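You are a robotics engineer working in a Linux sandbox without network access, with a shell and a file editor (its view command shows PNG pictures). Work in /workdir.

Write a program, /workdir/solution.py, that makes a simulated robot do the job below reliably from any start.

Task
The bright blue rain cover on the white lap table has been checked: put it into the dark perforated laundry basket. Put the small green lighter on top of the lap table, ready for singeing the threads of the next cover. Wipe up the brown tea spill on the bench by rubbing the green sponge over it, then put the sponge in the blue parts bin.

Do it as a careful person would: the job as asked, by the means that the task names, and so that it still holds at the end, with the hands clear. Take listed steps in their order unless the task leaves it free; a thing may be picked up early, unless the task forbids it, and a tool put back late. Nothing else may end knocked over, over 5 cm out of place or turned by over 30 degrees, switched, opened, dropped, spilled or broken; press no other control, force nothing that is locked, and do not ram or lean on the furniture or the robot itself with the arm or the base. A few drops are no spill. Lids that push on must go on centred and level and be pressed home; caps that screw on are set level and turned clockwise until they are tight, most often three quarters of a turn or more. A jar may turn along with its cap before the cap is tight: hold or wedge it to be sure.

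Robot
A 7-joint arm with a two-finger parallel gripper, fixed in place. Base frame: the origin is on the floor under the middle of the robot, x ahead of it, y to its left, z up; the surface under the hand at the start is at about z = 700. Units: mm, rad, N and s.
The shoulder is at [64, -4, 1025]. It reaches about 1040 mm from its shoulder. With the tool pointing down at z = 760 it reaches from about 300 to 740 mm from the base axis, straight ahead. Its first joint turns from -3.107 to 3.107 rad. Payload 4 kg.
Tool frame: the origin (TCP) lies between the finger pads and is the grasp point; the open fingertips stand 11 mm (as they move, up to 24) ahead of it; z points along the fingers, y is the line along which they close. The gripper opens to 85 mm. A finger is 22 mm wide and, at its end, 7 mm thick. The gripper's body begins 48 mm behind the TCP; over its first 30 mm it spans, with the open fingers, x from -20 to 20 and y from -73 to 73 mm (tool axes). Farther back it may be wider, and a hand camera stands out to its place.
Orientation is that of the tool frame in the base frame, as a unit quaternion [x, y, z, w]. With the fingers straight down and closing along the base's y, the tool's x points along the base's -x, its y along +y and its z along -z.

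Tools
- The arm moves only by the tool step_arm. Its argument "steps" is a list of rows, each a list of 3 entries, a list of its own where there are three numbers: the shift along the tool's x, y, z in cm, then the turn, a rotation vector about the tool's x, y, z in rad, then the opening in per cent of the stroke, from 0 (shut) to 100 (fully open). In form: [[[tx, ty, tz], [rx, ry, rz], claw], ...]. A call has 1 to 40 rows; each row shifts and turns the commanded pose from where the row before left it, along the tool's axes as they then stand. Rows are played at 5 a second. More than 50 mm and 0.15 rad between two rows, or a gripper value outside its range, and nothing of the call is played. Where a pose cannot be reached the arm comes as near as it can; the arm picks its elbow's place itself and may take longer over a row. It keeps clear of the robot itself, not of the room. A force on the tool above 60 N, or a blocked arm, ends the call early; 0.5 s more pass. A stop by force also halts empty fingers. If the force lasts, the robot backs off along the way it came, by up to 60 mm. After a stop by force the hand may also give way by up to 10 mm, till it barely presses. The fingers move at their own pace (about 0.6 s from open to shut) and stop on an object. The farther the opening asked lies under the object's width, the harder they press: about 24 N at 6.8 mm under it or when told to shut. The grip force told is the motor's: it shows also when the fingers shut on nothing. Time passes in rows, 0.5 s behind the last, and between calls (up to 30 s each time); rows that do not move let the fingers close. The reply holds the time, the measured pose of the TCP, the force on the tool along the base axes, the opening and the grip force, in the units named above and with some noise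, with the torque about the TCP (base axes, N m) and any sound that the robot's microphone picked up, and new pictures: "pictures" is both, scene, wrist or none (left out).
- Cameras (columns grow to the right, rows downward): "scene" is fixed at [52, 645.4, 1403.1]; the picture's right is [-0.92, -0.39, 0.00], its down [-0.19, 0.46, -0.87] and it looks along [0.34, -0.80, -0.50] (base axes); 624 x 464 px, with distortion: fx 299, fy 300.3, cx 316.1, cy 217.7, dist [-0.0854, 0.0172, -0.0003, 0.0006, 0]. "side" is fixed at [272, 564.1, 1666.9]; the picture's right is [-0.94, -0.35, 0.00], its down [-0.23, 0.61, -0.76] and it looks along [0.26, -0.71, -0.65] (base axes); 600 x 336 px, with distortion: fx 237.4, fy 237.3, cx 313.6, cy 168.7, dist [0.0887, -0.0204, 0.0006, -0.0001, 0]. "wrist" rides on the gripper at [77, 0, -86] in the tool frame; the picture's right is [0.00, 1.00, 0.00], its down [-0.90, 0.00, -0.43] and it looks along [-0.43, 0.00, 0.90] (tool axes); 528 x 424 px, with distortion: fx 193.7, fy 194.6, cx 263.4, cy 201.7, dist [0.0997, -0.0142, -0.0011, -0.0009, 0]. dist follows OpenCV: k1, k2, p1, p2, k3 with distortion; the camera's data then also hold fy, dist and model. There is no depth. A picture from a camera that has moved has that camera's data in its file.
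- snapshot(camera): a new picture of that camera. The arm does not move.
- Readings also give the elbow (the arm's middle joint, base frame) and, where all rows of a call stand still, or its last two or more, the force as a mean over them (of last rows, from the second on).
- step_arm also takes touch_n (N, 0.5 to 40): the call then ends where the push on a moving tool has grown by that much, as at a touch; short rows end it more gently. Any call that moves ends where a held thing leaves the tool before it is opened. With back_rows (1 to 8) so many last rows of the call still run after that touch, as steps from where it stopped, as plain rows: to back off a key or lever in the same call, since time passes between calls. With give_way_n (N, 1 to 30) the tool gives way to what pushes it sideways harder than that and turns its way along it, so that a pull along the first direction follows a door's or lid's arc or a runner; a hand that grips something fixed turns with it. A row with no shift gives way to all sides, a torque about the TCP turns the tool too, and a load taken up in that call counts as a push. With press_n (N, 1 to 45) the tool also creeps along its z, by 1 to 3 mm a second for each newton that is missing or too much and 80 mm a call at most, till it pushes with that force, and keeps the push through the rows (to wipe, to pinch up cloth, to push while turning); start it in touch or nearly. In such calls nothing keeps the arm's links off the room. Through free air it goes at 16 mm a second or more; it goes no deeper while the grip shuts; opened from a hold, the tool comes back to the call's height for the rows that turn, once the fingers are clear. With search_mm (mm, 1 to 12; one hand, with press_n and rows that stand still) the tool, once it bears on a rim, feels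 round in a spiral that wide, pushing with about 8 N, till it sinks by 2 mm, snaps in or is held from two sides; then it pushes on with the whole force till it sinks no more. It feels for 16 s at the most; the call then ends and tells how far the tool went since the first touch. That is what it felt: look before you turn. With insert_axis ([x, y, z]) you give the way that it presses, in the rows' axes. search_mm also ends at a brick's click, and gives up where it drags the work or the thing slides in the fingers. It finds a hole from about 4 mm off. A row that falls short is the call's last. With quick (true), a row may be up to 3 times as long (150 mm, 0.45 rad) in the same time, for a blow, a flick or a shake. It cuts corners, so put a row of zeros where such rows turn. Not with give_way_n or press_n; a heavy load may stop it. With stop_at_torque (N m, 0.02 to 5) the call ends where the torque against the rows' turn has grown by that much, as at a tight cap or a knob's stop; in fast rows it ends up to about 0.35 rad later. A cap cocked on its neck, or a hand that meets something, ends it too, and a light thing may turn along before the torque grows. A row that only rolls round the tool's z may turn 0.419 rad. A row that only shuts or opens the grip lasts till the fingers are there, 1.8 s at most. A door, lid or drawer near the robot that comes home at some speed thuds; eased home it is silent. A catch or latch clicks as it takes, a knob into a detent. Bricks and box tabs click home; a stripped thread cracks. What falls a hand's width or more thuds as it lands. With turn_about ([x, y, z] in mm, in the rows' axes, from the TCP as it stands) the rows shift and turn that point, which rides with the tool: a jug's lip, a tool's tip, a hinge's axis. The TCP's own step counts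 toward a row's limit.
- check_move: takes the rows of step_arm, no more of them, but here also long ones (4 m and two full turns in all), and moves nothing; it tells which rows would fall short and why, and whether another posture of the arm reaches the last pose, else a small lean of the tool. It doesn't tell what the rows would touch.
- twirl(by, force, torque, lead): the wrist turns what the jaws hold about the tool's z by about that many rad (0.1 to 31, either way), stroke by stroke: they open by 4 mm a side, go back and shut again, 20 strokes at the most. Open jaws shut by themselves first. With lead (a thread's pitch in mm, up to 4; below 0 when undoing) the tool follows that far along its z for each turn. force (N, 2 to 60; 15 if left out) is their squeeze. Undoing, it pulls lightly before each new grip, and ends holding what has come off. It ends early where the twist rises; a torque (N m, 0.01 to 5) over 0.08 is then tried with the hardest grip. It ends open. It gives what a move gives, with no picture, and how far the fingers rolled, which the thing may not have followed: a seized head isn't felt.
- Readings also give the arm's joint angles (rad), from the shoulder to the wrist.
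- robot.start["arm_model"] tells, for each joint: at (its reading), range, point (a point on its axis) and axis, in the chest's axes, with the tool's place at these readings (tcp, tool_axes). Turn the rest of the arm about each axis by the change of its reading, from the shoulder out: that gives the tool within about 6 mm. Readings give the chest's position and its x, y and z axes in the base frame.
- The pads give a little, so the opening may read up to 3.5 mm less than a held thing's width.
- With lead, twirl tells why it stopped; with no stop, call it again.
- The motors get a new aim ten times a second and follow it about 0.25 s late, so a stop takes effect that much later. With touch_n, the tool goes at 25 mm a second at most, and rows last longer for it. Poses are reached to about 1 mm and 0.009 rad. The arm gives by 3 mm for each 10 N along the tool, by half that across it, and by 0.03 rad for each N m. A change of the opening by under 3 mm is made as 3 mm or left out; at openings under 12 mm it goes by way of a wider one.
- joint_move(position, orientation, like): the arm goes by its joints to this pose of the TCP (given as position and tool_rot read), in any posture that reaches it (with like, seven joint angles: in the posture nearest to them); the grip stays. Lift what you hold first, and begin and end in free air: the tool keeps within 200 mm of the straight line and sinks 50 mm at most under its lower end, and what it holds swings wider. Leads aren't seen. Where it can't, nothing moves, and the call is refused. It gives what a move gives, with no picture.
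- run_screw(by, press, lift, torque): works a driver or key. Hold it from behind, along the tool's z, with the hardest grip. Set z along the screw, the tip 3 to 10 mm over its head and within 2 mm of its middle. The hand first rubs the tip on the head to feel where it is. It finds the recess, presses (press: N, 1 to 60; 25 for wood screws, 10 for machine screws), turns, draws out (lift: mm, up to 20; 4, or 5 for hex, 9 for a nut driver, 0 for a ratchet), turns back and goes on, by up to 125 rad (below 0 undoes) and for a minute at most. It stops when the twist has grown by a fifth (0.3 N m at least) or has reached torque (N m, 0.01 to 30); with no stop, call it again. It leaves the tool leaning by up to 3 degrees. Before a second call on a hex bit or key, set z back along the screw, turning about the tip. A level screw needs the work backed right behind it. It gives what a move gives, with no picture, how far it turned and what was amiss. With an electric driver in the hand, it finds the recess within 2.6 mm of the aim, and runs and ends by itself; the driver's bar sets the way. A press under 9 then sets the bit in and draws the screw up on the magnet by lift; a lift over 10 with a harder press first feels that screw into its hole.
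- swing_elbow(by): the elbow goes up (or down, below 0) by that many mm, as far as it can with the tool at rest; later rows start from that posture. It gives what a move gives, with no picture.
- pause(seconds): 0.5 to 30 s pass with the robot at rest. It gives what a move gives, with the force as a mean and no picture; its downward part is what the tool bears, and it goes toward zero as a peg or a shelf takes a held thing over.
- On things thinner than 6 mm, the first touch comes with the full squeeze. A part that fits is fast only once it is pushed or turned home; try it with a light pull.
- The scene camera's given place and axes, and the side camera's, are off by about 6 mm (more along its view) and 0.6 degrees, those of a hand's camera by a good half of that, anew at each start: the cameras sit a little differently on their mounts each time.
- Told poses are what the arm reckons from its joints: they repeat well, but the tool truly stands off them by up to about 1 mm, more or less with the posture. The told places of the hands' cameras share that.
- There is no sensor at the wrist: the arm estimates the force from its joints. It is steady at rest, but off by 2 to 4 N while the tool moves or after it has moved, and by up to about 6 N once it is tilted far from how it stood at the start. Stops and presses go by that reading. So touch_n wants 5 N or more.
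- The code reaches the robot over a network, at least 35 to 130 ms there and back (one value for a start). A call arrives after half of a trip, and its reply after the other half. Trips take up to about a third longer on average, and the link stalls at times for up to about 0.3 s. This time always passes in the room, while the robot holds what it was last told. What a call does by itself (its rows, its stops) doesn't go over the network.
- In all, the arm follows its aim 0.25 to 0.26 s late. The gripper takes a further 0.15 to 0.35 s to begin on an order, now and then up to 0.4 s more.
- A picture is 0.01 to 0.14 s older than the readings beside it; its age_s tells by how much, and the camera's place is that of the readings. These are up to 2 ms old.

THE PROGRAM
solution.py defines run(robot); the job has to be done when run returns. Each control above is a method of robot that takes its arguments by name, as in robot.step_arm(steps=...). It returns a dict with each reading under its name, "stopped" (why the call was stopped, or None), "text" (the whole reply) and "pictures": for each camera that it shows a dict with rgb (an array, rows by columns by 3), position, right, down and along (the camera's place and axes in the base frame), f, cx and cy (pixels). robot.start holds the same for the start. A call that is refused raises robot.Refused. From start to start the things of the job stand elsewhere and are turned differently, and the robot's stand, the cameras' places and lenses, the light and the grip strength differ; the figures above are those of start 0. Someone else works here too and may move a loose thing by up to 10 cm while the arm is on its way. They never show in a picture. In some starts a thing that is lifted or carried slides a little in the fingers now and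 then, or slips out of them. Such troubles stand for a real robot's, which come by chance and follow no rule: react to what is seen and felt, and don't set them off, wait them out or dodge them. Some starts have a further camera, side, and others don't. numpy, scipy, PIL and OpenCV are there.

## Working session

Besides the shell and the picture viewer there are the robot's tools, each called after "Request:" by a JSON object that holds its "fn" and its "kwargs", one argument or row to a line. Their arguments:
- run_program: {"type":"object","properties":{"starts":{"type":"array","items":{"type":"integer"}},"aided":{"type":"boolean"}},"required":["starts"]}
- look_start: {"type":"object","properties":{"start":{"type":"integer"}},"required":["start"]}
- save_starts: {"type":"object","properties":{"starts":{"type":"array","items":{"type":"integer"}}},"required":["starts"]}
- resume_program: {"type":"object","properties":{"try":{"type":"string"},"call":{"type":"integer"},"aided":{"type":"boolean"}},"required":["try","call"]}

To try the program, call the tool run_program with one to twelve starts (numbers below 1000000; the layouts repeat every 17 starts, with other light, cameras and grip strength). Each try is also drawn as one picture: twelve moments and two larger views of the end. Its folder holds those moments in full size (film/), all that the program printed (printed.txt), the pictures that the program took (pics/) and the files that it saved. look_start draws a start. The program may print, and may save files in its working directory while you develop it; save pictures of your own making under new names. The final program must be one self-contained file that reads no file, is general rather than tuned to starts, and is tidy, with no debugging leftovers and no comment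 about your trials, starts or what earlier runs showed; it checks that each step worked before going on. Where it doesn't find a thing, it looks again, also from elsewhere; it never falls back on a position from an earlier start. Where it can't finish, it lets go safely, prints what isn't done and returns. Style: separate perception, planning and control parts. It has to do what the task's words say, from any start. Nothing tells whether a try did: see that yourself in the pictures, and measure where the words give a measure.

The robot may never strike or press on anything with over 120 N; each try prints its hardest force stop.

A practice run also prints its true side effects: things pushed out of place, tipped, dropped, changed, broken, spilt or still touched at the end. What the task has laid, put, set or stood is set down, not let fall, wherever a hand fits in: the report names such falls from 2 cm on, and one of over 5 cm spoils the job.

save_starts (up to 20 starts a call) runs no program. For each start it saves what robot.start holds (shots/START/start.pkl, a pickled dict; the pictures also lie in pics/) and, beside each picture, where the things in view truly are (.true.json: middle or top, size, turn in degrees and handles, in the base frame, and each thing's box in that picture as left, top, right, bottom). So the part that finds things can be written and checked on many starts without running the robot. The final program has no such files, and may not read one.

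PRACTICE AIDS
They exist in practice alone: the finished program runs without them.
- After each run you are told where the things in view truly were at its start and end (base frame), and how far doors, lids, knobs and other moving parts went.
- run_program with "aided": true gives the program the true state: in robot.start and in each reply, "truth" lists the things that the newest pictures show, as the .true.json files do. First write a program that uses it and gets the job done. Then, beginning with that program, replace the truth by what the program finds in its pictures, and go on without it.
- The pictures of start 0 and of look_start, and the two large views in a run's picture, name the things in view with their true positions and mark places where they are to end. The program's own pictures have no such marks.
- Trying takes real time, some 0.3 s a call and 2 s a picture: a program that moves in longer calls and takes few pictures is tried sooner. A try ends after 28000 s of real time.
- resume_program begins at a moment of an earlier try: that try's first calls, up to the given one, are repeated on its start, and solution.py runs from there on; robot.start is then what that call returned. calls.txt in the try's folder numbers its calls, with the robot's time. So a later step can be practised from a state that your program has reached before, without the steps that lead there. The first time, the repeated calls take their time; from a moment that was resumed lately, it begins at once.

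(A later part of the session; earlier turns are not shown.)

```bash
cd /workdir && cat src/p1_perception.py
```

```text
# ======================================================================================
# Perception
# ======================================================================================

def disc(radius):
    return cv2.getStructuringElement(cv2.MORPH_ELLIPSE, (2 * radius + 1,) * 2)


def opened(mask, radius):
    return cv2.morphologyEx(mask.astype(np.uint8), cv2.MORPH_OPEN, disc(radius)) > 0


def closed(mask, radius):
    return cv2.morphologyEx(mask.astype(np.uint8), cv2.MORPH_CLOSE, disc(radius)) > 0


def grown(mask, radius):
    return cv2.dilate(mask.astype(np.uint8), disc(radius)) > 0


def blobs(mask, least):
    """The connected parts of a mask that have at least so many pixels, largest first."""
    _, labels, stats, _ = cv2.connectedComponentsWithStats(mask.astype(np.uint8))
    areas = stats[1:, cv2.CC_STAT_AREA]
    return [labels == i + 1 for i in np.argsort(-areas) if areas[i] >= least]


def pixels_of(mask):
    return np.argwhere(mask)[:, ::-1].astype(float)


class View:
    """A hand-camera picture, undistorted and white-balanced, with its colour masks."""

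    def __init__(self, picture, pose, opening, held_length=0.0):
        self.told = (np.array(picture["position"], float),
                     np.array([picture["right"], picture["down"], picture["along"]], float))
        self.origin, self.axes = self.told
        self.lens = np.array([[picture["f"], 0, picture["cx"]],
                              [0, picture.get("fy", picture["f"]), picture["cy"]], [0, 0, 1.0]])
        raw = np.asarray(picture["rgb"], np.float32)
        self.shape = raw.shape[:2]
        maps = cv2.initUndistortRectifyMap(
            self.lens, np.array(picture.get("dist", np.zeros(5)), float), None, self.lens,
            self.shape[::-1], cv2.CV_32FC1)
        rgb = cv2.remap(cv2.GaussianBlur(raw, (0, 0), 0.6), *maps, cv2.INTER_LINEAR)
        self.framed = cv2.remap(np.ones(self.shape, np.float32), *maps, cv2.INTER_LINEAR) > 0.99
        self.usable = self.framed & ~self._hand(pose, opening, held_length)
        bright = rgb.max(axis=2)
        neutral = self.usable & (np.ptp(rgb, axis=2) < 0.2 * bright) & (bright > 45) & (bright < 240)
        if neutral.sum() > 2000:
            rgb = rgb / np.median(rgb[neutral] / rgb[neutral].mean(axis=1, keepdims=True), axis=0)
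        self.rgb = rgb.astype(np.float32) + 1.0
        self.red, self.green, self.blue = np.moveaxis(self.rgb, 2, 0)

    def remount(self, error):
        """Correct the camera's place by a shift and a turn, both in its own axes."""
        origin, axes = self.told
        self.origin = origin + error[:3] @ axes
        self.axes = Rotation.from_rotvec(error[3:]).as_matrix().T @ axes

    def overlook(self, mask):
        self.usable = self.usable & ~grown(mask, 3)

    def _hand(self, pose, opening, held_length):
        """The pixels that the gripper, or what it holds, may hide."""
        eye = (self.origin - pose.at) @ pose.axes
        rays = self.rays(np.moveaxis(np.indices(self.shape)[::-1], 0, 2)) @ pose.axes
        hidden = np.zeros(self.shape, bool)
        half, tip = opening / 2, fingertip_reach(opening)
        for x in {20.0, 0.0, -20.0, held_length / 2}:
            steps = (x - eye[0]) / np.minimum(rays[..., 0], -1e-6)
            y, z = np.abs(eye[1] + steps * rays[..., 1]), eye[2] + steps * rays[..., 2]
            if abs(x) <= 20:
                hidden |= (y > half - 7) & (y < half + 14) & (z < tip + 4 - abs(x) / 2)
                hidden |= (y < 82) & (z < -16) & ((y > half - 14) | (z < -47))
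            if held_length:
                hidden |= (y < half + 18) & (z < tip + 22)
        return hidden

    def project(self, points):
        """The pixels of base-frame points; far outside the picture for those behind it."""
        local = (np.asarray(points, float) - self.origin) @ self.axes.T
        depth = local[..., 2:]
        return np.where(depth > 5, (local / np.maximum(depth, 5) @ self.lens.T)[..., :2], -1e4)

    def rays(self, pixels):
        flat = (np.asarray(pixels, float) - self.lens[:2, 2]) / self.lens.diagonal()[:2]
        return flat @ self.axes[:2] + self.axes[2]

    def on_plane(self, pixels, z):
        rays = self.rays(pixels)
        return self.origin + rays * (z - self.origin[2]) / np.minimum(rays[..., 2:], -1e-3)

    def sample(self, image, points):
        """The image's values where a two-dimensional array of points appears in it."""
        uv = np.clip(self.project(points), -1e4, 1e4).astype(np.float32)
        return cv2.remap(np.asarray(image, np.float32), uv[..., 0], uv[..., 1], cv2.INTER_LINEAR)

    def sees(self, points):
        return self.sample(self.usable, np.reshape(points, (1, -1, 3)))[0] > 0.99

    def outline(self, parts):
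        """The mask that convex solids, each given by its corners, would fill."""
        mask = np.zeros(self.shape, np.uint8)
        for corners in parts:
            uv = self.project(corners)
            if np.abs(uv).max() < 9000:
                hull = cv2.convexHull(np.round(uv * 16).astype(np.int32))
                cv2.fillConvexPoly(mask, hull, 1, cv2.LINE_8, 4)
        return mask

    def hue(self, mask):
        colour = np.median(self.rgb[mask], axis=0).reshape(1, 1, 3)
        return cv2.cvtColor(colour, cv2.COLOR_RGB2HSV)[0, 0, 0]

    @cached_property
    def bright_blue(self):
        return closed((self.blue > 40) & (self.green < 0.36 * self.blue)
                      & (self.red < 0.22 * self.blue), 2)

    @cached_property
    def dull_blue(self):
        """Any blue but the turquoise and violet of the mats."""
        return closed((self.blue > 22) & (self.green < 0.76 * self.blue)
                      & (self.red < 0.7 * self.blue) & (self.red < self.green), 2)

    @cached_property
    def bin_blue(self):
        return self.dull_blue & ~self.bright_blue

    @cached_property
    def leaf_green(self):
        """Judged by the excess of green, which glare leaves much as it is."""
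        excess = self.green - np.maximum(self.red, self.blue)
        core = (excess > 12) & (excess > 0.13 * self.green)
        level = np.minimum(0.38 * cv2.dilate(excess, disc(4)), 0.28 * self.green)
        return grown(core, 2) & (excess > np.maximum(level, 7))

    @cached_property
    def greenish(self):
        """A lenient test, for what lies in deep shade."""
        return np.maximum(self.red, self.blue) < 0.93 * self.green

    @cached_property
    def tea_brown(self):
        return ((self.red - self.blue > 0.16 * self.green) & (self.blue > 0.55 * self.green)
                & (self.red > self.green) & (self.red < 1.26 * self.green))

    @cached_property
    def dark(self):
        bright = self.rgb.max(axis=2)
        limit = 0.3 * np.percentile(bright[self.usable], 90)
        return closed((bright < limit) & (self.red > 1.05 * self.blue), 3)

    @cached_property
    def pale(self):
        """White or pastel, as the lap table's top and its prints are."""
        bright = self.rgb.max(axis=2)
        light = bright > 0.62 * np.percentile(bright[self.usable], 95)
        warm = np.minimum(self.red, self.green * 1.45) > 0.9 * self.blue
        return closed(light & warm & (self.green > 0.6 * bright) & (self.red > 0.8 * bright), 2)

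    @cached_property
    def table_top(self):
        return self.pale | self.bright_blue


def miss_angle(first, second, first_pixels, second_pixels):
    """By what angle the rays of matched pixels in two views miss each other."""
    base = second.origin - first.origin
    a, b = (rays / np.linalg.norm(rays, axis=1, keepdims=True)
            for rays in (first.rays(first_pixels), second.rays(second_pixels)))
    across_a, across_b = np.cross(base, a), np.cross(base, b)
    return (across_a * b).sum(axis=1) / np.sqrt((across_a ** 2 + across_b ** 2).sum(axis=1))


def mount_error(views):
    """How the hand camera sits off its told place, from spots seen in several views."""
    sift, matcher = cv2.SIFT_create(1200, contrastThreshold=0.02), cv2.BFMatcher()
    spots = [sift.detectAndCompute(np.clip(view.rgb.mean(axis=2), 0, 255).astype(np.uint8),
                                   (~grown(~view.usable, 5)).astype(np.uint8)) for view in views]
    pairs = []
    for i, j in itertools.combinations(range(len(views)), 2):
        if min(len(spots[i][0]), len(spots[j][0])) < 10:
            continue
        if np.linalg.norm(views[i].origin - views[j].origin) < 60:
            continue
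        good = [best for best, rival in matcher.knnMatch(spots[i][1], spots[j][1], k=2)
                if best.distance < 0.75 * rival.distance]
        if len(good) >= 5:
            a = np.array([spots[i][0][match.queryIdx].pt for match in good])
            b = np.array([spots[j][0][match.trainIdx].pt for match in good])
            near = np.abs(miss_angle(views[i], views[j], a, b)) < 0.04
            pairs.append((views[i], views[j], a[near], b[near]))
    spread = np.array([3.0] * 3 + [0.006] * 3)

    def residuals(scaled):
        for view in views:
            view.remount(scaled * spread)
        return np.concatenate([miss_angle(*pair) / 0.002 for pair in pairs] + [scaled / 2])

    return least_squares(residuals, np.zeros(6), loss="cauchy", diff_step=1e-3).x * spread


def level_grid(x_range, y_range, z, step):
    x, y = np.meshgrid(np.arange(*x_range, step), np.arange(*y_range, step), indexing="ij")
    return np.dstack([x, y, np.full(x.shape, float(z))])


def grid_round(middle, reach, z, step):
    return level_grid((middle[0] - reach, middle[0] + reach),
                      (middle[1] - reach, middle[1] + reach), z, step)


def vote(views, colour, grid):
    """For each grid point: the share of views in which it has the colour, and their number."""
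    seen = sum(view.sample(view.usable, grid) for view in views)
    hits = sum(view.sample(getattr(view, colour) & view.usable, grid) for view in views)
    return hits / np.maximum(seen, 1e-3), seen


def rounded(length, width, z, radius=0.0):
    """The corners of a level rectangle with rounded corners."""
    points = []
    for k, (sx, sy) in enumerate([(1, 1), (-1, 1), (-1, -1), (1, -1)]):
        middle = np.array([sx * (length / 2 - radius), sy * (width / 2 - radius), z])
        angles = (k + np.linspace(0, 1, 4 if radius else 1)) * np.pi / 2
        points += [middle + radius * heading(angle) for angle in angles]
    return np.array(points)


def slab(length, width, low, high, radius=0.0):
    return np.vstack([rounded(length, width, low, radius), rounded(length, width, high, radius)])


def bin_walls():
    """Floor, low front, back and sides of the parts bin, whose front is at +x."""
    end, top = BIN[0] / 2, BIN[2] - 3
    profile = [(10 - end, 0), (end - 12, 0), (end, 66), (end, top), (-end, top)]

    def solid(edge, offsets):
        return np.array([(x, side * (BIN[1] / 2 - 5 + 5 * z / top - inward), z)
                         for x, z in edge for side, inward in offsets])

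    across = [solid(edge, [(1, 0), (-1, 0)]) for edge in (profile[:3], profile[::4])]
    return across + [solid(profile, [(side, 0), (side, 5)]) for side in (1, -1)]


BIN_SHAPE = bin_walls()
TABLE_SHAPE = [slab(*TABLE[:2], TABLE[2] - 12, TABLE[2], 55)]
BASKET_SHAPE = [np.vstack([rounded(BASKET[0] + 10, BASKET[1] + 10, BASKET[2] - 5, 50),
                           rounded(*BASKET_FOOT, 4, 30)])]


def fit_outline(views, masks, shape, guess):
    """Shift and turn a solid until its outlines cover the masks best in all the views."""
    gains = [(2 * mask.astype(np.float32) - 1) * view.usable for view, mask in zip(views, masks)]
    span = max(guess.size[:2])

    def placed(change):
        shift = np.array([change[0], change[1], 0.0])
        return replace(guess, foot=guess.foot + shift, yaw=guess.yaw + 2 * change[2] / span)

    def outlines(change):
        thing = placed(change)
        parts = [thing.to_base(part) for part in shape]
        return [view.outline(parts) for view in views]

    def loss(change):
        return -sum(cv2.sumElems(gain * drawn)[0] for gain, drawn in zip(gains, outlines(change)))

    best = np.zeros(3)
    for step in (0.08 * span, 0.015 * span):
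        simplex = np.vstack([best, best + step * np.eye(3)])
        best = minimize(loss, best, method="Nelder-Mead", options=dict(
            initial_simplex=simplex, xatol=0.3, fatol=3, maxfev=120)).x
    drawn = [(mask > 0) & view.usable for view, mask in zip(views, outlines(best))]
    filled = sum((mask & seen).sum() for mask, seen in zip(drawn, masks))
    area = sum((mask | (grown(mask, 12) & seen & view.usable)).sum()
               for view, mask, seen in zip(views, drawn, masks))
    return replace(placed(best), match=filled / max(area, 1))


def rough_place(views, colour, size, z, ring=0.0):
    """Where in the robot's reach a rectangle (or its rim) at height z has the colour most."""
    step = max(size[0] / 50, 5.0)
    grid = level_grid((100, 1250), (-1050, 950), z, step)
    share, seen = vote(views, colour, grid)
    gain = ((2 * share - 1) * np.minimum(seen, 2) / 2).astype(np.float32)
    cells = grid_round((0, 0), 0.75 * size[0], 0, step)
    best = (-np.inf, None, None)
    for yaw in np.arange(0, np.pi, np.pi / 18):
        inset = Thing(np.zeros(3), yaw, size).inset(cells)
        inside = (inset > 0) & ((inset < ring) | (ring == 0))
        border = (inset <= 0) & (inset > -3 * step)
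        kernel = inside / inside.sum() - 0.4 * border / border.sum()
        score = cv2.filter2D(gain, -1, kernel.astype(np.float32), borderType=cv2.BORDER_CONSTANT)
        index = np.unravel_index(score.argmax(), score.shape)
        if score[index] > best[0]:
            best = (score[index], grid[index], yaw)
    return Thing(np.array([best[1][0], best[1][1], BENCH]), best[2], size)


def showing(views, thing, share=0.3):
    """The views in which at least that share of the thing's top is to be seen."""
    own = level_grid((-0.5, 0.51), (-0.5, 0.51), 1.0, 0.2) * thing.size
    return [view for view in views if view.sees(thing.to_base(own)).mean() >= share]


def find_table(views):
    guess = rough_place(views, "table_top", TABLE, BENCH + TABLE[2])
    views = showing(views, guess)
    if not views:
        return None
    table = fit_outline(views, [view.table_top for view in views], TABLE_SHAPE, guess)
    return table if table.match > 0.7 else None


def find_basket(views):
    guess = rough_place(views, "dark", BASKET, BENCH + BASKET[2] - 10, ring=30)
    views = showing(views, guess)
    if not views:
        return None
    masks = [binary_fill_holes(view.dark) for view in views]
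    fits = [fit_outline(views, masks, BASKET_SHAPE, replace(guess, yaw=guess.yaw + extra))
            for extra in (0, np.pi / 2)]
    basket = max(fits, key=lambda fit: fit.match)
    return basket if basket.match > 0.45 else None


def find_bin(views, earlier=None):
    guess = rough_place(views, "bin_blue", BIN, BENCH + 0.6 * BIN[2])
    views = showing(views, guess, 0.5)
    if not views:
        return None
    masks = [binary_fill_holes(view.dull_blue) for view in views]
    guesses = [replace(guess, yaw=guess.yaw + quarter * np.pi / 2) for quarter in range(4)]
    fits = [fit_outline(views, masks, BIN_SHAPE, start) for start in guesses + [earlier] if start]
    found = max(fits, key=lambda fit: fit.match)
    return found if found.match > 0.8 else None


def if_moved(known, glimpsed):
    """A mere glimpse of a thing counts only where it is clearly not at its known place."""
    moved = glimpsed and (known is None or distance(glimpsed.foot, known.foot) > 30)
    return glimpsed if moved else known


def refit_table(views, table):
    """The lap table, sought near where it stood."""
    seen = fit_outline(views, [view.table_top for view in views], TABLE_SHAPE, table)
    return if_moved(table, seen if seen.match > 0.8 else None)


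def bin_has_moved(view, parts_bin):
    seen = fit_outline([view], [binary_fill_holes(view.dull_blue)], BIN_SHAPE, parts_bin)
    return seen.match < 0.6 or distance(seen.foot, parts_bin.foot) + 100 * abs(seen.yaw - parts_bin.yaw) > 20


def green_within(views, thing, z, margin):
    """Whether the views agree on something green at height z, so far inside a thing's edge."""
    grid = grid_round(thing.foot, 0.6 * thing.size[0], z, 3)
    green, seen = vote(views, "leaf_green", grid)
    return ((green > 0.9) & (seen > 0.9) & (thing.inset(grid) > margin)).sum() * 9 > 400


def whole_blobs(view, mask, least):
    """The blobs of a mask that neither the hand nor the picture's edge cuts off."""
    rim = grown(~view.usable, 1)
    return [blob for blob in blobs(mask & view.usable, least) if (blob & rim).sum() < 4]


def match_box(view, blob, look, floor):
    """Lay a box on the floor so that its upper, painted part covers the blob best."""
    size, pixels = look.size, pixels_of(blob)
    points = view.on_plane(pixels, floor + size[2])[:, :2]
    if not 0.5 * size[0] < np.ptp(points, axis=0).max() < 2.2 * size[0]:
        return None
    middle, sides, degrees = cv2.minAreaRect(points.astype(np.float32))
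    yaw = np.radians(degrees) + (np.pi / 2 if sides[1] > sides[0] else 0)
    box = Thing(np.array([*middle, floor]), yaw, size)
    solid = slab(*size[:2], (1 - look.painted) * size[2], size[2])
    for _ in range(3):
        drawn = view.outline([box.to_base(solid)]) > 0
        if not drawn.any():
            return None
        seen, modelled = view.on_plane([pixels.mean(axis=0), pixels_of(drawn).mean(axis=0)], box.top)
        box.foot = box.foot + seen - modelled
    box.match = (drawn & blob).sum() / (drawn | blob).sum()
    return box


def has_black_head(view, box):
    """Whether one end of a green box runs on into a black piece, as the lighter's does."""
    patch = level_grid((-3, 4), (-3, 4), box.size[2], 3)
    brightness = view.rgb.max(axis=2)
    beyond = (box.size[0] + LIGHTER_HEAD) / 2
    body, *ends = (view.sample(brightness, box.to_base(patch + [x, 0, 0])).mean()
                   for x in (0, beyond, -beyond))
    return min(ends) < 0.7 * body


def match_by_head(view, blob, look, floor):
    """Lay a box in a blob that it shares with other green, so that it ends in a black head."""
    length, width, height = look.size
    grid = grid_round(view.on_plane(pixels_of(blob).mean(axis=0), floor), 110, floor + height, 2)
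    brightness = view.rgb.max(axis=2)
    colourless = view.usable & (view.rgb.min(axis=2) > 0.45 * brightness)
    blackness = colourless * np.clip(3 - 4 * brightness / np.median(brightness[blob]), 0, 1)
    green, black = view.sample(blob, grid), view.sample(blackness, grid)
    if black[grown(green > 0.5, 6)].sum() < 15:
        return None
    cells = grid_round((1, 1), 61, 0, 2)

    def share(image, part):
        return cv2.filter2D(image, -1, part.astype(np.float32) / part.sum(), borderType=cv2.BORDER_CONSTANT)

    def best_at(yaw):
        body = Thing(np.zeros(3), yaw, look.size).inset(cells)
        head = Thing((length + LIGHTER_HEAD) / 2 * heading(yaw), yaw, (LIGHTER_HEAD, width)).inset(cells)
        contrast = share(black, head > 2) - share(black, (abs(head + 9) < 3) & (body < 0))
        score = (share(green, body > 0) ** 2 * np.sqrt(np.maximum(contrast, 0))
                 * (1 - 0.4 * share(green, abs(body + 5) < 3)))
        index = np.unravel_index(score.argmax(), score.shape)
        return Thing(grid[index] - height * UP, yaw, look.size, float(score[index]))

    box = max(map(best_at, np.arange(0, 2 * np.pi, np.pi / 36)), key=lambda box: box.match)
    painted = blob & (view.outline([box.to_base(slab(length, width, 0, height))]) > 0)
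    return box if painted.any() and look.hue[0] < view.hue(painted) < look.hue[1] else None


def sightings(view, kind, floor):
    """The boxes of one kind that a view may show, each with how well it matches."""
    for look in kind.looks:
        for blob in whole_blobs(view, getattr(view, look.colour), 12):
            box = match_box(view, blob, look, floor)
            if box:
                right_shade = look.hue[0] < view.hue(blob) < look.hue[1]
                right_end = not kind.black_head or has_black_head(view, box)
                box.match *= look.likelihood * (1 if right_shade else 0.7) * (1 if right_end else 0.7)
                yield box


def sightings_by_head(view, look, floor, allowed):
    boxes = [match_by_head(view, blob, look, floor) for blob in blobs(getattr(view, look.colour) & view.usable, 30)
             if allowed(view.on_plane(pixels_of(blob).mean(axis=0), floor))]
    return [box for box in boxes if box]


def find_box(views, kind, floor, allowed):
    """The likeliest box of one kind on a floor, among the places that are allowed."""
    seen = [[box for box in sightings(view, kind, floor) if allowed(box.foot)] for view in views]
    if kind.black_head and all(box.match < 0.7 for box in itertools.chain(*seen)):
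        seen = [boxes + sightings_by_head(view, kind.looks[0], floor, allowed) for view, boxes in zip(views, seen)]

    def support(box):
        same = [[other.match for other in boxes if distance(other.foot, box.foot) < 25] for boxes in seen]
        return sum(max(matches + [kind.doubtful]) - kind.doubtful for matches in same) + 0.1 * box.match

    best = max(itertools.chain(*seen), key=support, default=None)
    return best if best and best.match > kind.doubtful and support(best) > 0.1 else None


def box_is_there(view, box, kind):
    """Whether the top of a box still shows its colour where it was found."""
    top = box.to_base(level_grid((-0.3, 0.31), (-0.3, 0.31), 1.0, 0.1) * box.size)
    masks = [view.greenish] + [getattr(view, look.colour) for look in kind.looks]
    return max(view.sample(mask, top).mean() for mask in masks) > 0.6


def between_fingers(view, pose, colours):
    """Whether one of the colours shows at the fingertips."""
    spots = pose.to_base(level_grid((8, 30), (-8, 9), 24, 2))
    return any(view.sample(getattr(view, colour), spots).mean() > 0.25 for colour in colours)


def find_spill(views, allowed):
    """The points of the brown patch that looks most like tea: flat, and on bare bench."""
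    grid = level_grid((100, 800), (-900, 900), BENCH, 3)
    brown, seen = vote(views, "tea_brown", grid)

    def oddness(blob):
        surround = grown(blob, 8) & ~grown(blob, 3)
        view = max(views, key=lambda view: view.sees(grid[blob | surround]).mean())
        inner, outer = (view.sample(view.rgb, grid[part][None])[0] for part in (blob, surround))
        unrest = (outer.std(axis=0) / outer.mean(axis=0)).max()
        redness = np.median(inner[:, 0] / inner[:, 1])
        return unrest / 0.12 + brown[surround].mean() / 0.05 + max(redness - 1.08, 0) / 0.025

    patches = [blob for blob in blobs(opened((brown > 0.55) & (seen > 1.5), 3), 60)
               if allowed(grid[blob].mean(axis=0))]
    best = min(patches, key=oddness, default=None)
    return None if best is None or oddness(best) > 2.5 else grid[grown(best, 1)]


def spill_left(views, spill):
    """The points round a wiped spill that are still brown, and the share of it that was seen."""
    grid = grid_round(spill.mean(axis=0), np.ptp(spill, axis=0).max() / 2 + 40, BENCH, 2)
    brown, seen = vote(views, "tea_brown", grid)
    in_sight = np.any([view.sees(spill) for view in views], axis=0)
    return grid[opened((brown > 0.55) & (seen > 0.9), 2)], in_sight.mean()


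def floating_patches(views, colour, areas):
    """Middles of blobs of one colour and of a given true area that two views agree on."""
    spots = []
    for view in views:
        for blob in blobs(getattr(view, colour) & view.usable, 25):
            ray = view.rays(pixels_of(blob).mean(axis=0))
            length = np.linalg.norm(ray)
            spots.append((view.origin, ray / length, blob.sum() / view.lens[0, 0] ** 2 / length ** 3))
    for (start, ray, angle), (other_start, other_ray, other_angle) in itertools.combinations(spots, 2):
        if distance(start, other_start) < 60 or ray @ other_ray > 0.995:
            continue
        ranges = np.linalg.lstsq(np.column_stack([ray, -other_ray]), other_start - start, rcond=None)[0]
        ends = start + ranges[0] * ray, other_start + ranges[1] * other_ray
        small, large = sorted(np.array([angle, other_angle]) * ranges ** 2)
        agree = distance(*ends) < 6 + 0.25 * np.sqrt(small) and large < 2.5 * small
        if agree and ranges.min() > 60 and areas[0] < small and large < areas[1]:
            yield np.mean(ends, axis=0)


def densest(points, radius):
    """The middle of the tightest crowd among the points, if there are any."""
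    crowds = [[other for other in points if distance(point, other) < radius] for point in points]
    return np.median(max(crowds, key=len), axis=0) if crowds else None


def find_bottle(views, allowed):
    """The water bottle, by its blue cap."""
    caps = [point for point in floating_patches(views, "bin_blue", (400, 2600))
            if abs(point[2] - BENCH - BOTTLE[2]) < 35 and allowed(point)]
    cap = densest(caps, 25)
    return None if cap is None else Thing(np.array([cap[0], cap[1], BENCH]), 0.0, BOTTLE)


def locate_cover(views, allowed):
    """Roughly where in space the cover is, wherever it has come to lie."""
    patches = floating_patches(views, "bright_blue", (2000, 70000))
    return densest([point for point in patches if allowed(point)], 60)


@dataclass
class Cloth:
    """The points that a cloth covers on a level, and how far each is from its edge."""
    points: np.ndarray
    depth: np.ndarray

    @property
    def middle(self):
        return np.average(self.points, axis=0, weights=self.depth ** 2)


def find_cloth(views, grid, allowed):
    """The largest bright blue patch on a level grid, among the places that are allowed."""
    step = distance(grid[0, 0], grid[0, 1])
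    blue, _ = vote(views, "bright_blue", grid)
    patches = blobs(binary_fill_holes(closed((blue > 0.5) & allowed(grid), 2)), 1500 / step ** 2)
    if not patches:
        return None
    depth = cv2.distanceTransform(np.pad(patches[0], 1).astype(np.uint8), cv2.DIST_L2, 5)
    return Cloth(grid[patches[0]], step * depth[1:-1, 1:-1][patches[0]])


def cloth_is_there(view, cloth):
    """Whether the inner part of a cloth still shows where it was found."""
    inner = cloth.points[cloth.depth > 0.15 * cloth.depth.max()]
    inner = inner[view.sees(inner)]
    return len(inner) > 0 and view.sample(closed(view.bright_blue, 7), inner[None]).mean() > 0.82


def cover_on_rim(views, basket):
    """Whether some of the cover hangs over the basket's rim."""
    grid = grid_round(basket.foot, 320, basket.top, 5)
    blue, seen = vote(views, "bright_blue", grid)
    inset = basket.inset(grid)
    return ((blue > 0.9) & (seen > 1.5) & (inset > 0) & (inset < 20)).sum() > 12
```

```bash
cd /workdir && ls runs/018_start82 && cat runs/018_start82/log.txt | cut -c1-220 | sed -n 35,90p; cat resume_tail.py devtail.py build.sh
```

```text
calls.txt
film
film.png
log.txt
pics
printed.txt
solution.py
views
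  MARGIN cloth_is_there 0.94
  cloth_is_there -> True (0.0s)
#24 step_arm 1 {} t44.5 [808.7, 186.4, 975.5] F[1.1, -1.5, -0.6] w60.3/0.1 q[ 0.22  0.84 -0.04  0.92  0.04  0.88 -0.01] 
#25 step_arm 3 {} t46.9 [809.0, 186.8, 977.9] F[0.5, -0.6, 4.0] w1.6/39.6 q[ 0.22  0.84 -0.04  0.92  0.04  0.88 -0.01] ['mean force: [0.61, -0.97, 2.43]']
#26 step_arm 9 {} t49.4 [738.3, 169.3, 1220.9] F[-0.3, -0.5, 0.7] w1.6/40.3 q[ 0.23  0.7  -0.04  0.39  0.03  1.55  0.  ] 
  into_basket -> P([ 735.1 -472.9  835. ] z[ 0.31 -0.23 -0.92] x[ 0.74 -0.54  0.39]) (0.5s)
#27 step_arm 22 {} t55.0 [537.1, -334.9, 1293.3] F[1.8, -0.1, 1.1] w1.6/40.0 q[-0.58  0.52  0.1   0.4  -0.06  1.82  0.  ] 
#28 snapshot
  find_basket -> T([ 773.3 -520.6  700. ] yaw -1 w422.0 m0.81) (0.1s)
#29 step_arm 17 {} t59.5 [675.6, -430.6, 1093.8] F[-0.6, -0.2, -0.2] w1.6/39.7 q[-0.59  0.9   0.1   0.37 -0.08  1.47 -0.  ] 
#30 step_arm 18 {'touch_n': 6.0} t70.9 [735.7, -471.6, 834.5] F[-0.6, -0.4, 0.5] w1.6/39.8 q[-0.59  1.21  0.09  0.54 -0.09  1.    0.01] 
#31 step_arm 3 {} t72.7 [735.5, -471.5, 835.1] F[-0.2, -0.9, 0.3] w60.3/0.1 q[-0.59  1.21  0.09  0.54 -0.09  1.    0.01] ['mean force: [-0.36, -0.83, 0.3]']
#32 step_arm 10 {} t75.2 [661.6, -419.3, 1123.5] F[2.5, -0.6, 0.9] w60.3/0.1 q[-0.59  0.85  0.09  0.38 -0.08  1.52 -0.  ] 
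#33 step_arm 4 {} t76.8 [664.5, -365.2, 1166.1] F[0.3, -0.6, 0.7] w60.3/0.1 q[-0.5   0.71  0.11  0.53 -0.04  1.46 -0.07] 
#34 snapshot
#35 step_arm 5 {} t78.7 [593.8, -461.1, 1166.5] F[0.2, -0.9, -0.1] w60.3/0.1 q[-0.71  0.71  0.07  0.53 -0.11  1.46  0.12] 
#36 snapshot
  locate_cover -> [ 742.17 -506.18  770.63] (0.0s)
  cover_on_rim -> False (0.0s)
  find_box -> T([320.7  91.9 700. ] yaw 160 w24.0 m0.80) (1.0s)
#37 step_arm 3 {} t81.1 [593.9, -461.1, 1165.7] F[1.6, -0.7, 0.1] w56.4/0.1 q[-0.71  0.71  0.08  0.54 -0.11  1.45  0.12] ['mean force: [1.57, -0.73, 0.08]']
  grasp -> P([320.7  91.9 726.7] z[-0.  0. -1.] x[ 0.94 -0.34 -0.  ]) (0.3s)
#38 step_arm 26 {} t87.3 [320.8, 91.9, 865.8] F[1.1, -0.2, -0.1] w56.4/0.0 q[ 0.22  0.24 -0.14  2.3   0.07  0.61 -0.76] 
#39 snapshot
  find_box -> T([320.4  91.9 700. ] yaw 161 w24.0 m0.83) (0.0s)
  grasp -> P([320.4  91.9 726.7] z[-0.  0. -1.] x[ 0.94 -0.33 -0.  ]) (0.3s)
#40 step_arm 4 {} t89.1 [321.0, 92.6, 781.8] F[0.1, -0.1, 1.3] w56.4/0.1 q[ 0.28  0.49 -0.07  2.4   0.13  0.25 -0.81] 
#41 snapshot
  find_box -> T([320.2  92.  700. ] yaw 160 w24.0 m0.82) (0.0s)
  grasp -> P([320.2  92.  726.7] z[-0.  0. -1.] x[ 0.94 -0.34 -0.  ]) (0.3s)
#42 step_arm 2 {} t90.6 [320.4, 91.9, 754.5] F[0.4, -0.9, 0.3] w56.4/0.1 q[ 0.3   0.59 -0.04  2.42  0.14  0.14 -0.81] 
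#43 step_arm 2 {'touch_n': 6.0} t92.3 [320.4, 92.1, 726.5] F[-0.5, 1.1, 0.6] w56.4/0.1 q[ 0.33  0.69 -0.01  2.42  0.14  0.03 -0.82] 
#44 snapshot
  MARGIN box_is_there 0.00
  box_is_there -> False (0.0s)
#45 step_arm 2 {} t93.4 [319.2, 91.6, 776.7] F[-0.3, -0.2, -0.6] w56.4/0.0 q[ 0.29  0.51 -0.06  2.41  0.12  0.22 -0.8 ] 
  grasp -> P([320.2  92.  726.7] z[-0.  0. -1.] x[ 0.94 -0.34 -0.  ]) (0.4s)
#46 step_arm 1 {} t94.5 [320.4, 92.4, 781.4] F[0.0, 0.4, 0.2] w56.4/0.1 q[ 0.28  0.49 -0.07  2.4   0.12  0.25 -0.8 ] 
#47 snapshot
  find_box -> None (0.4s)
#48 step_arm 10 {} t97.8 [280.7, 25.8, 930.0] F[0.0, -1.5, 0.2] w56.4/0.1 q[-0.21 -0.1  -0.25  2.38 -0.08  0.77  0.35] 
#49 snapshot
#50 step_arm 6 {} t99.7 [246.1, 120.1, 928.5] F[0.9, -0.7, -0.1] w56.4/0.1 q[-0.12 -0.12 -0.64  2.38 -0.07  0.76 -0.13] 
#51 snapshot
  find_box -> T([294.8  42.9 700. ] yaw 151 w24.0 m0.86) (0.2s)
  grasp -> P([296.2  42.1 727.7] z[-0.09  0.05 -1.  ] x[ 0.87 -0.49 -0.1 ]) (0.3s)
#52 step_arm 12 {} t103.2 [296.8, 41.8, 867.2] F[0.6, 0.7, 0.8] w56.4/0.0 q[-0.26  0.24 -0.42  2.33  0.05  0.67 -0.71] 
#53 snapshot
  find_box -> T([293.1  42.4 700. ] yaw 151 w24.0 m0.85) (0.0s)
  grasp -> P([294.5  41.6 727.7] z[-0.09  0.05 -1.  ] x[ 0.87 -0.48 -0.1 ]) (0.3s)
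#54 step_arm 4 {} t105.1 [293.5, 41.8, 782.9] F[2.2, 1.4, 1.8] w56.4/0.1 q[-0.1   0.5  -0.26  2.44  0.22  0.31 -0.84] 
#55 snapshot
  find_box -> T([293.2  42.8 700. ] yaw 151 w24.0 m0.82) (0.0s)
  grasp -> P([294.6  42.  727.7] z[-0.09  0.05 -1.  ] x[ 0.87 -0.48 -0.1 ]) (0.3s)
#56 step_arm 2 {} t106.6 [295.1, 41.8, 754.9] F[1.0, 0.9, 0.3] w56.4/0.0 q[-0.04  0.6  -0.19  2.45  0.25  0.19 -0.87] 
#57 step_arm 2 {'touch_n': 6.0} t108.2 [294.0, 41.6, 727.4] F[0.6, 0.8, 1.9] w56.4/0.0 q[ 0.01  0.7  -0.12  2.46  0.26  0.07 -0.87] 

_START = {'arm_model': {'at': [0.80198, 0.0925, 1.22208, 1.12347, -0.09547, 1.98392, -2.76076], 'range': [[-3.05433, 3.05433], [-2.19911, 2.19911], [-3.05433, 3.05433], [0.03491, 2.53073], [-3.05433, 3.05433], [-2.04204, 2.04204], [-3.05433, 3.05433]], 'point': [[60.0, 0.0, -128.4], [63.9, -3.7, 0.0], [81.9, 5.8, 209.5], [98.0, 25.5, 418.4], [277.8, -39.5, 501.7], [367.9, -75.4, 544.3], [368.1, -75.2, 376.8]], 'axis': [[0.0, 0.0, 1.0], [-0.7187, 0.6953, 0.0], [-0.0642, -0.0663, -0.9957], [0.405, 0.9102, -0.0868], [-0.8501, 0.34, -0.4022], [0.3711, 0.9286, 0.0006], [-0.001, -0.0002, 1.0]], 'slides': [False, False, False, False, False, False, False], 'tcp': [368.3, -75.1, 234.8], 'tool_axes': [[-1.0, -0.0006, -0.001], [-0.0006, 1.0, 0.0002], [0.001, 0.0002, -1.0]]}, 'chest axes': [[1.0, -0.0002, 0.0], [0.0002, 1.0, 0.0], [0.0, 0.0, 1.0]], 'chest position': [-0.2, 0.2, 1024.9], 'position': [368.4, -75.2, 1259.6], 'tool_rot': [0.0, 1.0, 0.0, 0.001], 'pictures': {'wrist': {'position': [290.0, -74.4, 1345.5]}}}
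_START["pictures"]["wrist"]["position"] = np.array(_START["pictures"]["wrist"]["position"])
_pinit = Planner.__init__
Planner.__init__ = lambda s, start: _pinit(s, _START)
Job.stow_cover = lambda s, attempt: None


# ---- dev only
def _instrument():
    import time, pickle, os, traceback
    log = open("log.txt", "w", buffering=1)
    np.set_printoptions(precision=2, suppress=True, linewidth=200)
    def short(v):
        if isinstance(v, Pose):
            return f"P({v.at.round(1)} z{v.axes[:,2].round(2)} x{v.axes[:,0].round(2)})"
        if isinstance(v, Thing): return f"T({v.foot.round(1)} yaw {np.degrees(v.yaw):.0f} w{v.size[1]} m{v.match:.2f})"
        if isinstance(v, Cloth): return f"Cloth({v.middle.round()} d{v.depth.max():.0f} n{len(v.points)})"
        if isinstance(v, np.ndarray): return str(v.round(3)) if v.size < 10 else f"A{v.shape}{v.reshape(-1, v.shape[-1]).mean(0).round() if len(v) else ''}"
        if isinstance(v, list): return f"[{len(v)}: {short(v[0])} .. {short(v[-1])}]" if v else "[]"
        if isinstance(v, tuple): return "(" + ", ".join(short(x) for x in v) + ")"
        return str(v)[:100]
    def wrapf(owner, name):
        f = owner[name] if isinstance(owner, dict) else getattr(owner, name)
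        def g(*a, **k):
            t = time.process_time()
            try: r = f(*a, **k)
            except Exception as e:
                log.write(f"  {name} RAISED {e!r}\n"); raise
            log.write(f"  {name} -> {short(r)} ({time.process_time()-t:.1f}s)\n"); return r
        if isinstance(owner, dict): owner[name] = g
        else: setattr(owner, name, g)
    G = globals()
    for n in list(G):
        if callable(G[n]) and (n.startswith("find_") or n in "mount_error locate_cover cloth_is_there box_is_there between_fingers spill_left cover_on_rim bin_has_moved green_within refit_table".split()): wrapf(G, n)
    for n in "grasp pinch into_basket onto_table into_bin wipe".split(): wrapf(Planner, n)
    def margin(name, f):
        g = G[name]
        def h(*a):
            try: log.write(f"  MARGIN {name} {f(*a):.2f}\n")
            except Exception as e: log.write(f"  MARGIN {name} {e!r}\n")
            return g(*a)
        G[name] = h
    def m_cloth(view, cloth):
        inner = cloth.points[cloth.depth > 0.15 * cloth.depth.max()]; inner = inner[view.sees(inner)]
        return view.sample(closed(view.bright_blue, 7), inner[None]).mean()
    def m_box(view, box, kind):
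        top = box.to_base(level_grid((-0.3, 0.31), (-0.3, 0.31), 1.0, 0.1) * box.size)
        return max(view.sample(getattr(view, look.colour), top).mean() for look in kind.looks)
    def m_green(views, thing, z, margin):
        grid = grid_round(thing.foot, 0.6 * thing.size[0], z, 3); green, seen = vote(views, "leaf_green", grid)
        return ((green > 0.9) & (seen > 0.9) & (thing.inset(grid) > margin)).sum() * 9
    margin("cloth_is_there", m_cloth); margin("box_is_there", m_box); margin("green_within", m_green)
    state = dict(n=0)
    os.makedirs("views", exist_ok=True)
    _init, _remount = View.__init__, View.remount
    def init(s, picture, pose, opening, held=0.0):
        pic = dict(picture); pic["rgb"] = cv2.imencode(".png", np.asarray(pic["rgb"]))[1]
        pickle.dump((pic, pose.at, pose.axes, opening, held), open(f"views/{state['n']:03d}.pkl", "wb"))
        _init(s, picture, pose, opening, held)
    View.__init__ = init
    _me = G["mount_error"]
    def me(views):
        r = _me(views); pickle.dump(r, open("views/mount.pk", "wb")); return r
    G["mount_error"] = me
    class Spy:
        def __init__(s, r):
            s.r, s.start, s.Refused = r, dict(r.start), r.Refused
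        def __getattr__(s, name):
            def call(**k):
                r = getattr(s.r, name)(**k); state["n"] += 1
                if name == "snapshot":
                    log.write(f"#{state['n']} snapshot\n"); return r
                opts = {a: b for a, b in k.items() if a not in ("steps", "position", "orientation", "like")}
                extra = [l for l in r["text"].split("\n") if l.split(":")[0] not in ("clock", "position", "tool_rot", "force", "torque", "gripper_width", "gripper_force", "joint angles", "elbow", "chest position", "chest axes") and "joints allow" not in l]
                log.write(f"#{state['n']} {name} {len(k.get('steps', []))} {opts} t{r.get('clock')} {r.get('position')} F{r.get('force')} w{r.get('gripper_width')}/{r.get('gripper_force')} q{np.round(r.get('joint angles', []), 2)} {extra or ''}\n")
                return r
            return call
    return Spy, log
_run = run
def run(robot):
    Spy, log = _instrument()
    import builtins
    def p(*a): log.write("PRINT " + " ".join(map(str, a)) + "\n"); builtins.print(*a)
    globals()["print"] = p
    _run(Spy(robot))
#!/bin/sh
# build.sh [dev|final]
cd /workdir; cat src/p*.py > built.py
[ "$1" = dev ] && cat built.py devtail.py > solution.py
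[ "$1" = final ] && cp built.py solution.py
python -c "import built"
```

```bash
cd /workdir && cat runs/018_start82/printed.txt | head -30; cat runs/018_start82/calls.txt | sed -n 35,75p | cut -c1-160; cat data.py; cat sv.py
```

```text
Could not put the lighter on the lap table at try 1: stopped in row 13: the held thing left the tool
The job is done.
35 78.7 s step_arm
36 78.7 s snapshot
37 81.1 s step_arm
38 87.3 s step_arm
39 87.4 s snapshot
40 89.1 s step_arm
41 89.2 s snapshot
42 90.6 s step_arm
43 92.3 s step_arm
44 92.4 s snapshot
45 93.4 s step_arm
46 94.5 s step_arm
47 94.6 s snapshot
48 97.8 s step_arm
49 97.8 s snapshot
50 99.7 s step_arm
51 99.8 s snapshot
52 103.2 s step_arm
53 103.3 s snapshot
54 105.1 s step_arm
55 105.2 s snapshot
56 106.6 s step_arm
57 108.2 s step_arm
58 108.3 s snapshot
59 110.2 s step_arm
60 111.1 s step_arm
61 114.5 s step_arm
62 115.5 s step_arm
63 117.0 s step_arm
64 121.0 s joint_move
65 122.7 s step_arm
66 122.8 s snapshot
67 127.2 s joint_move
68 127.3 s snapshot
69 130.7 s joint_move
70 130.7 s snapshot
71 134.7 s joint_move
72 134.7 s snapshot
73 136.8 s joint_move
74 136.8 s snapshot
75 139.3 s joint_move
import pickle, glob, re, numpy as np
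from vis import *
def surveys():
    out={}
    for f in glob.glob('runs/00[67]_start*/survey.pkl'):
        s=int(re.search(r'start(\d+)',f).group(1)); d=pickle.load(open(f,'rb'))
        T={}
        for v in d['views']:
            for t in v['truth']: T[t['name']]=t
        for t in d['start']['truth']: T[t['name']]=t
        d['T']=T; out[s]=d
    return dict(sorted(out.items()))
import built as B
from scipy.spatial.transform import Rotation as Rot
def mkview(pic,rd):
    return B.View(pic,B.Pose(np.array(rd['position']),Rot.from_quat(rd['tool_rot']).as_matrix()),rd['gripper_width'])
def views(d): return [mkview(v['pic'],v['reading']) for v in d['views']]+[mkview(d['start']['pictures']['wrist'],d['start'])]
def u8(v): return np.clip(v.rgb,0,255).astype(np.uint8)
def edge(im,m,c):
    im=np.ascontiguousarray(im); cs,_=cv2.findContours(m.astype(np.uint8),cv2.RETR_LIST,cv2.CHAIN_APPROX_NONE); cv2.drawContours(im,cs,-1,c,1); return im
import os
def rundir(k):
    return sorted(glob.glob(f'/workdir/runs/*_start{k}'))[-1] if isinstance(k,int) else k
def rv(run,n):
    run=rundir(run); pic,at,axes,op,held=pickle.load(open(f'{run}/views/{n:03d}.pkl','rb'))
    pic['rgb']=cv2.imdecode(pic['rgb'],1); v=B.View(pic,B.Pose(at,axes),op,held); v.pose=B.Pose(at,axes); v.n=n
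    if os.path.exists(f'{run}/views/mount.pk'): v.remount(pickle.load(open(f'{run}/views/mount.pk','rb')))
    return v
def rvs(run): return sorted(int(f[-7:-4]) for f in glob.glob(rundir(run)+'/views/*.pkl'))
def show(vs,f='v/a.png',cols=4,scale=0.75,masks=()):
    ims=[]
    for v in vs:
        im=edge(u8(v),v.usable,(255,255,0))
        for m in masks: im=edge(im,getattr(v,m) if isinstance(m,str) else m(v),(255,0,255))
        cv2.putText(im,str(getattr(v,'n','')),(5,20),0,0.7,(255,0,0),2)
        ims.append(cv2.resize(im,None,fx=scale,fy=scale,interpolation=cv2.INTER_AREA))
    save(f,ims,cols)
import sys
from data import *
run=int(sys.argv[1]) if sys.argv[1].isdigit() else sys.argv[1]
ns=[int(a) for a in sys.argv[2:] if a.isdigit()]; ms=[a for a in sys.argv[2:] if not a.isdigit()]
show([rv(run,n) for n in ns],masks=ms,cols=min(4,len(ns)),scale=0.75 if len(ns)>3 else 1)
```

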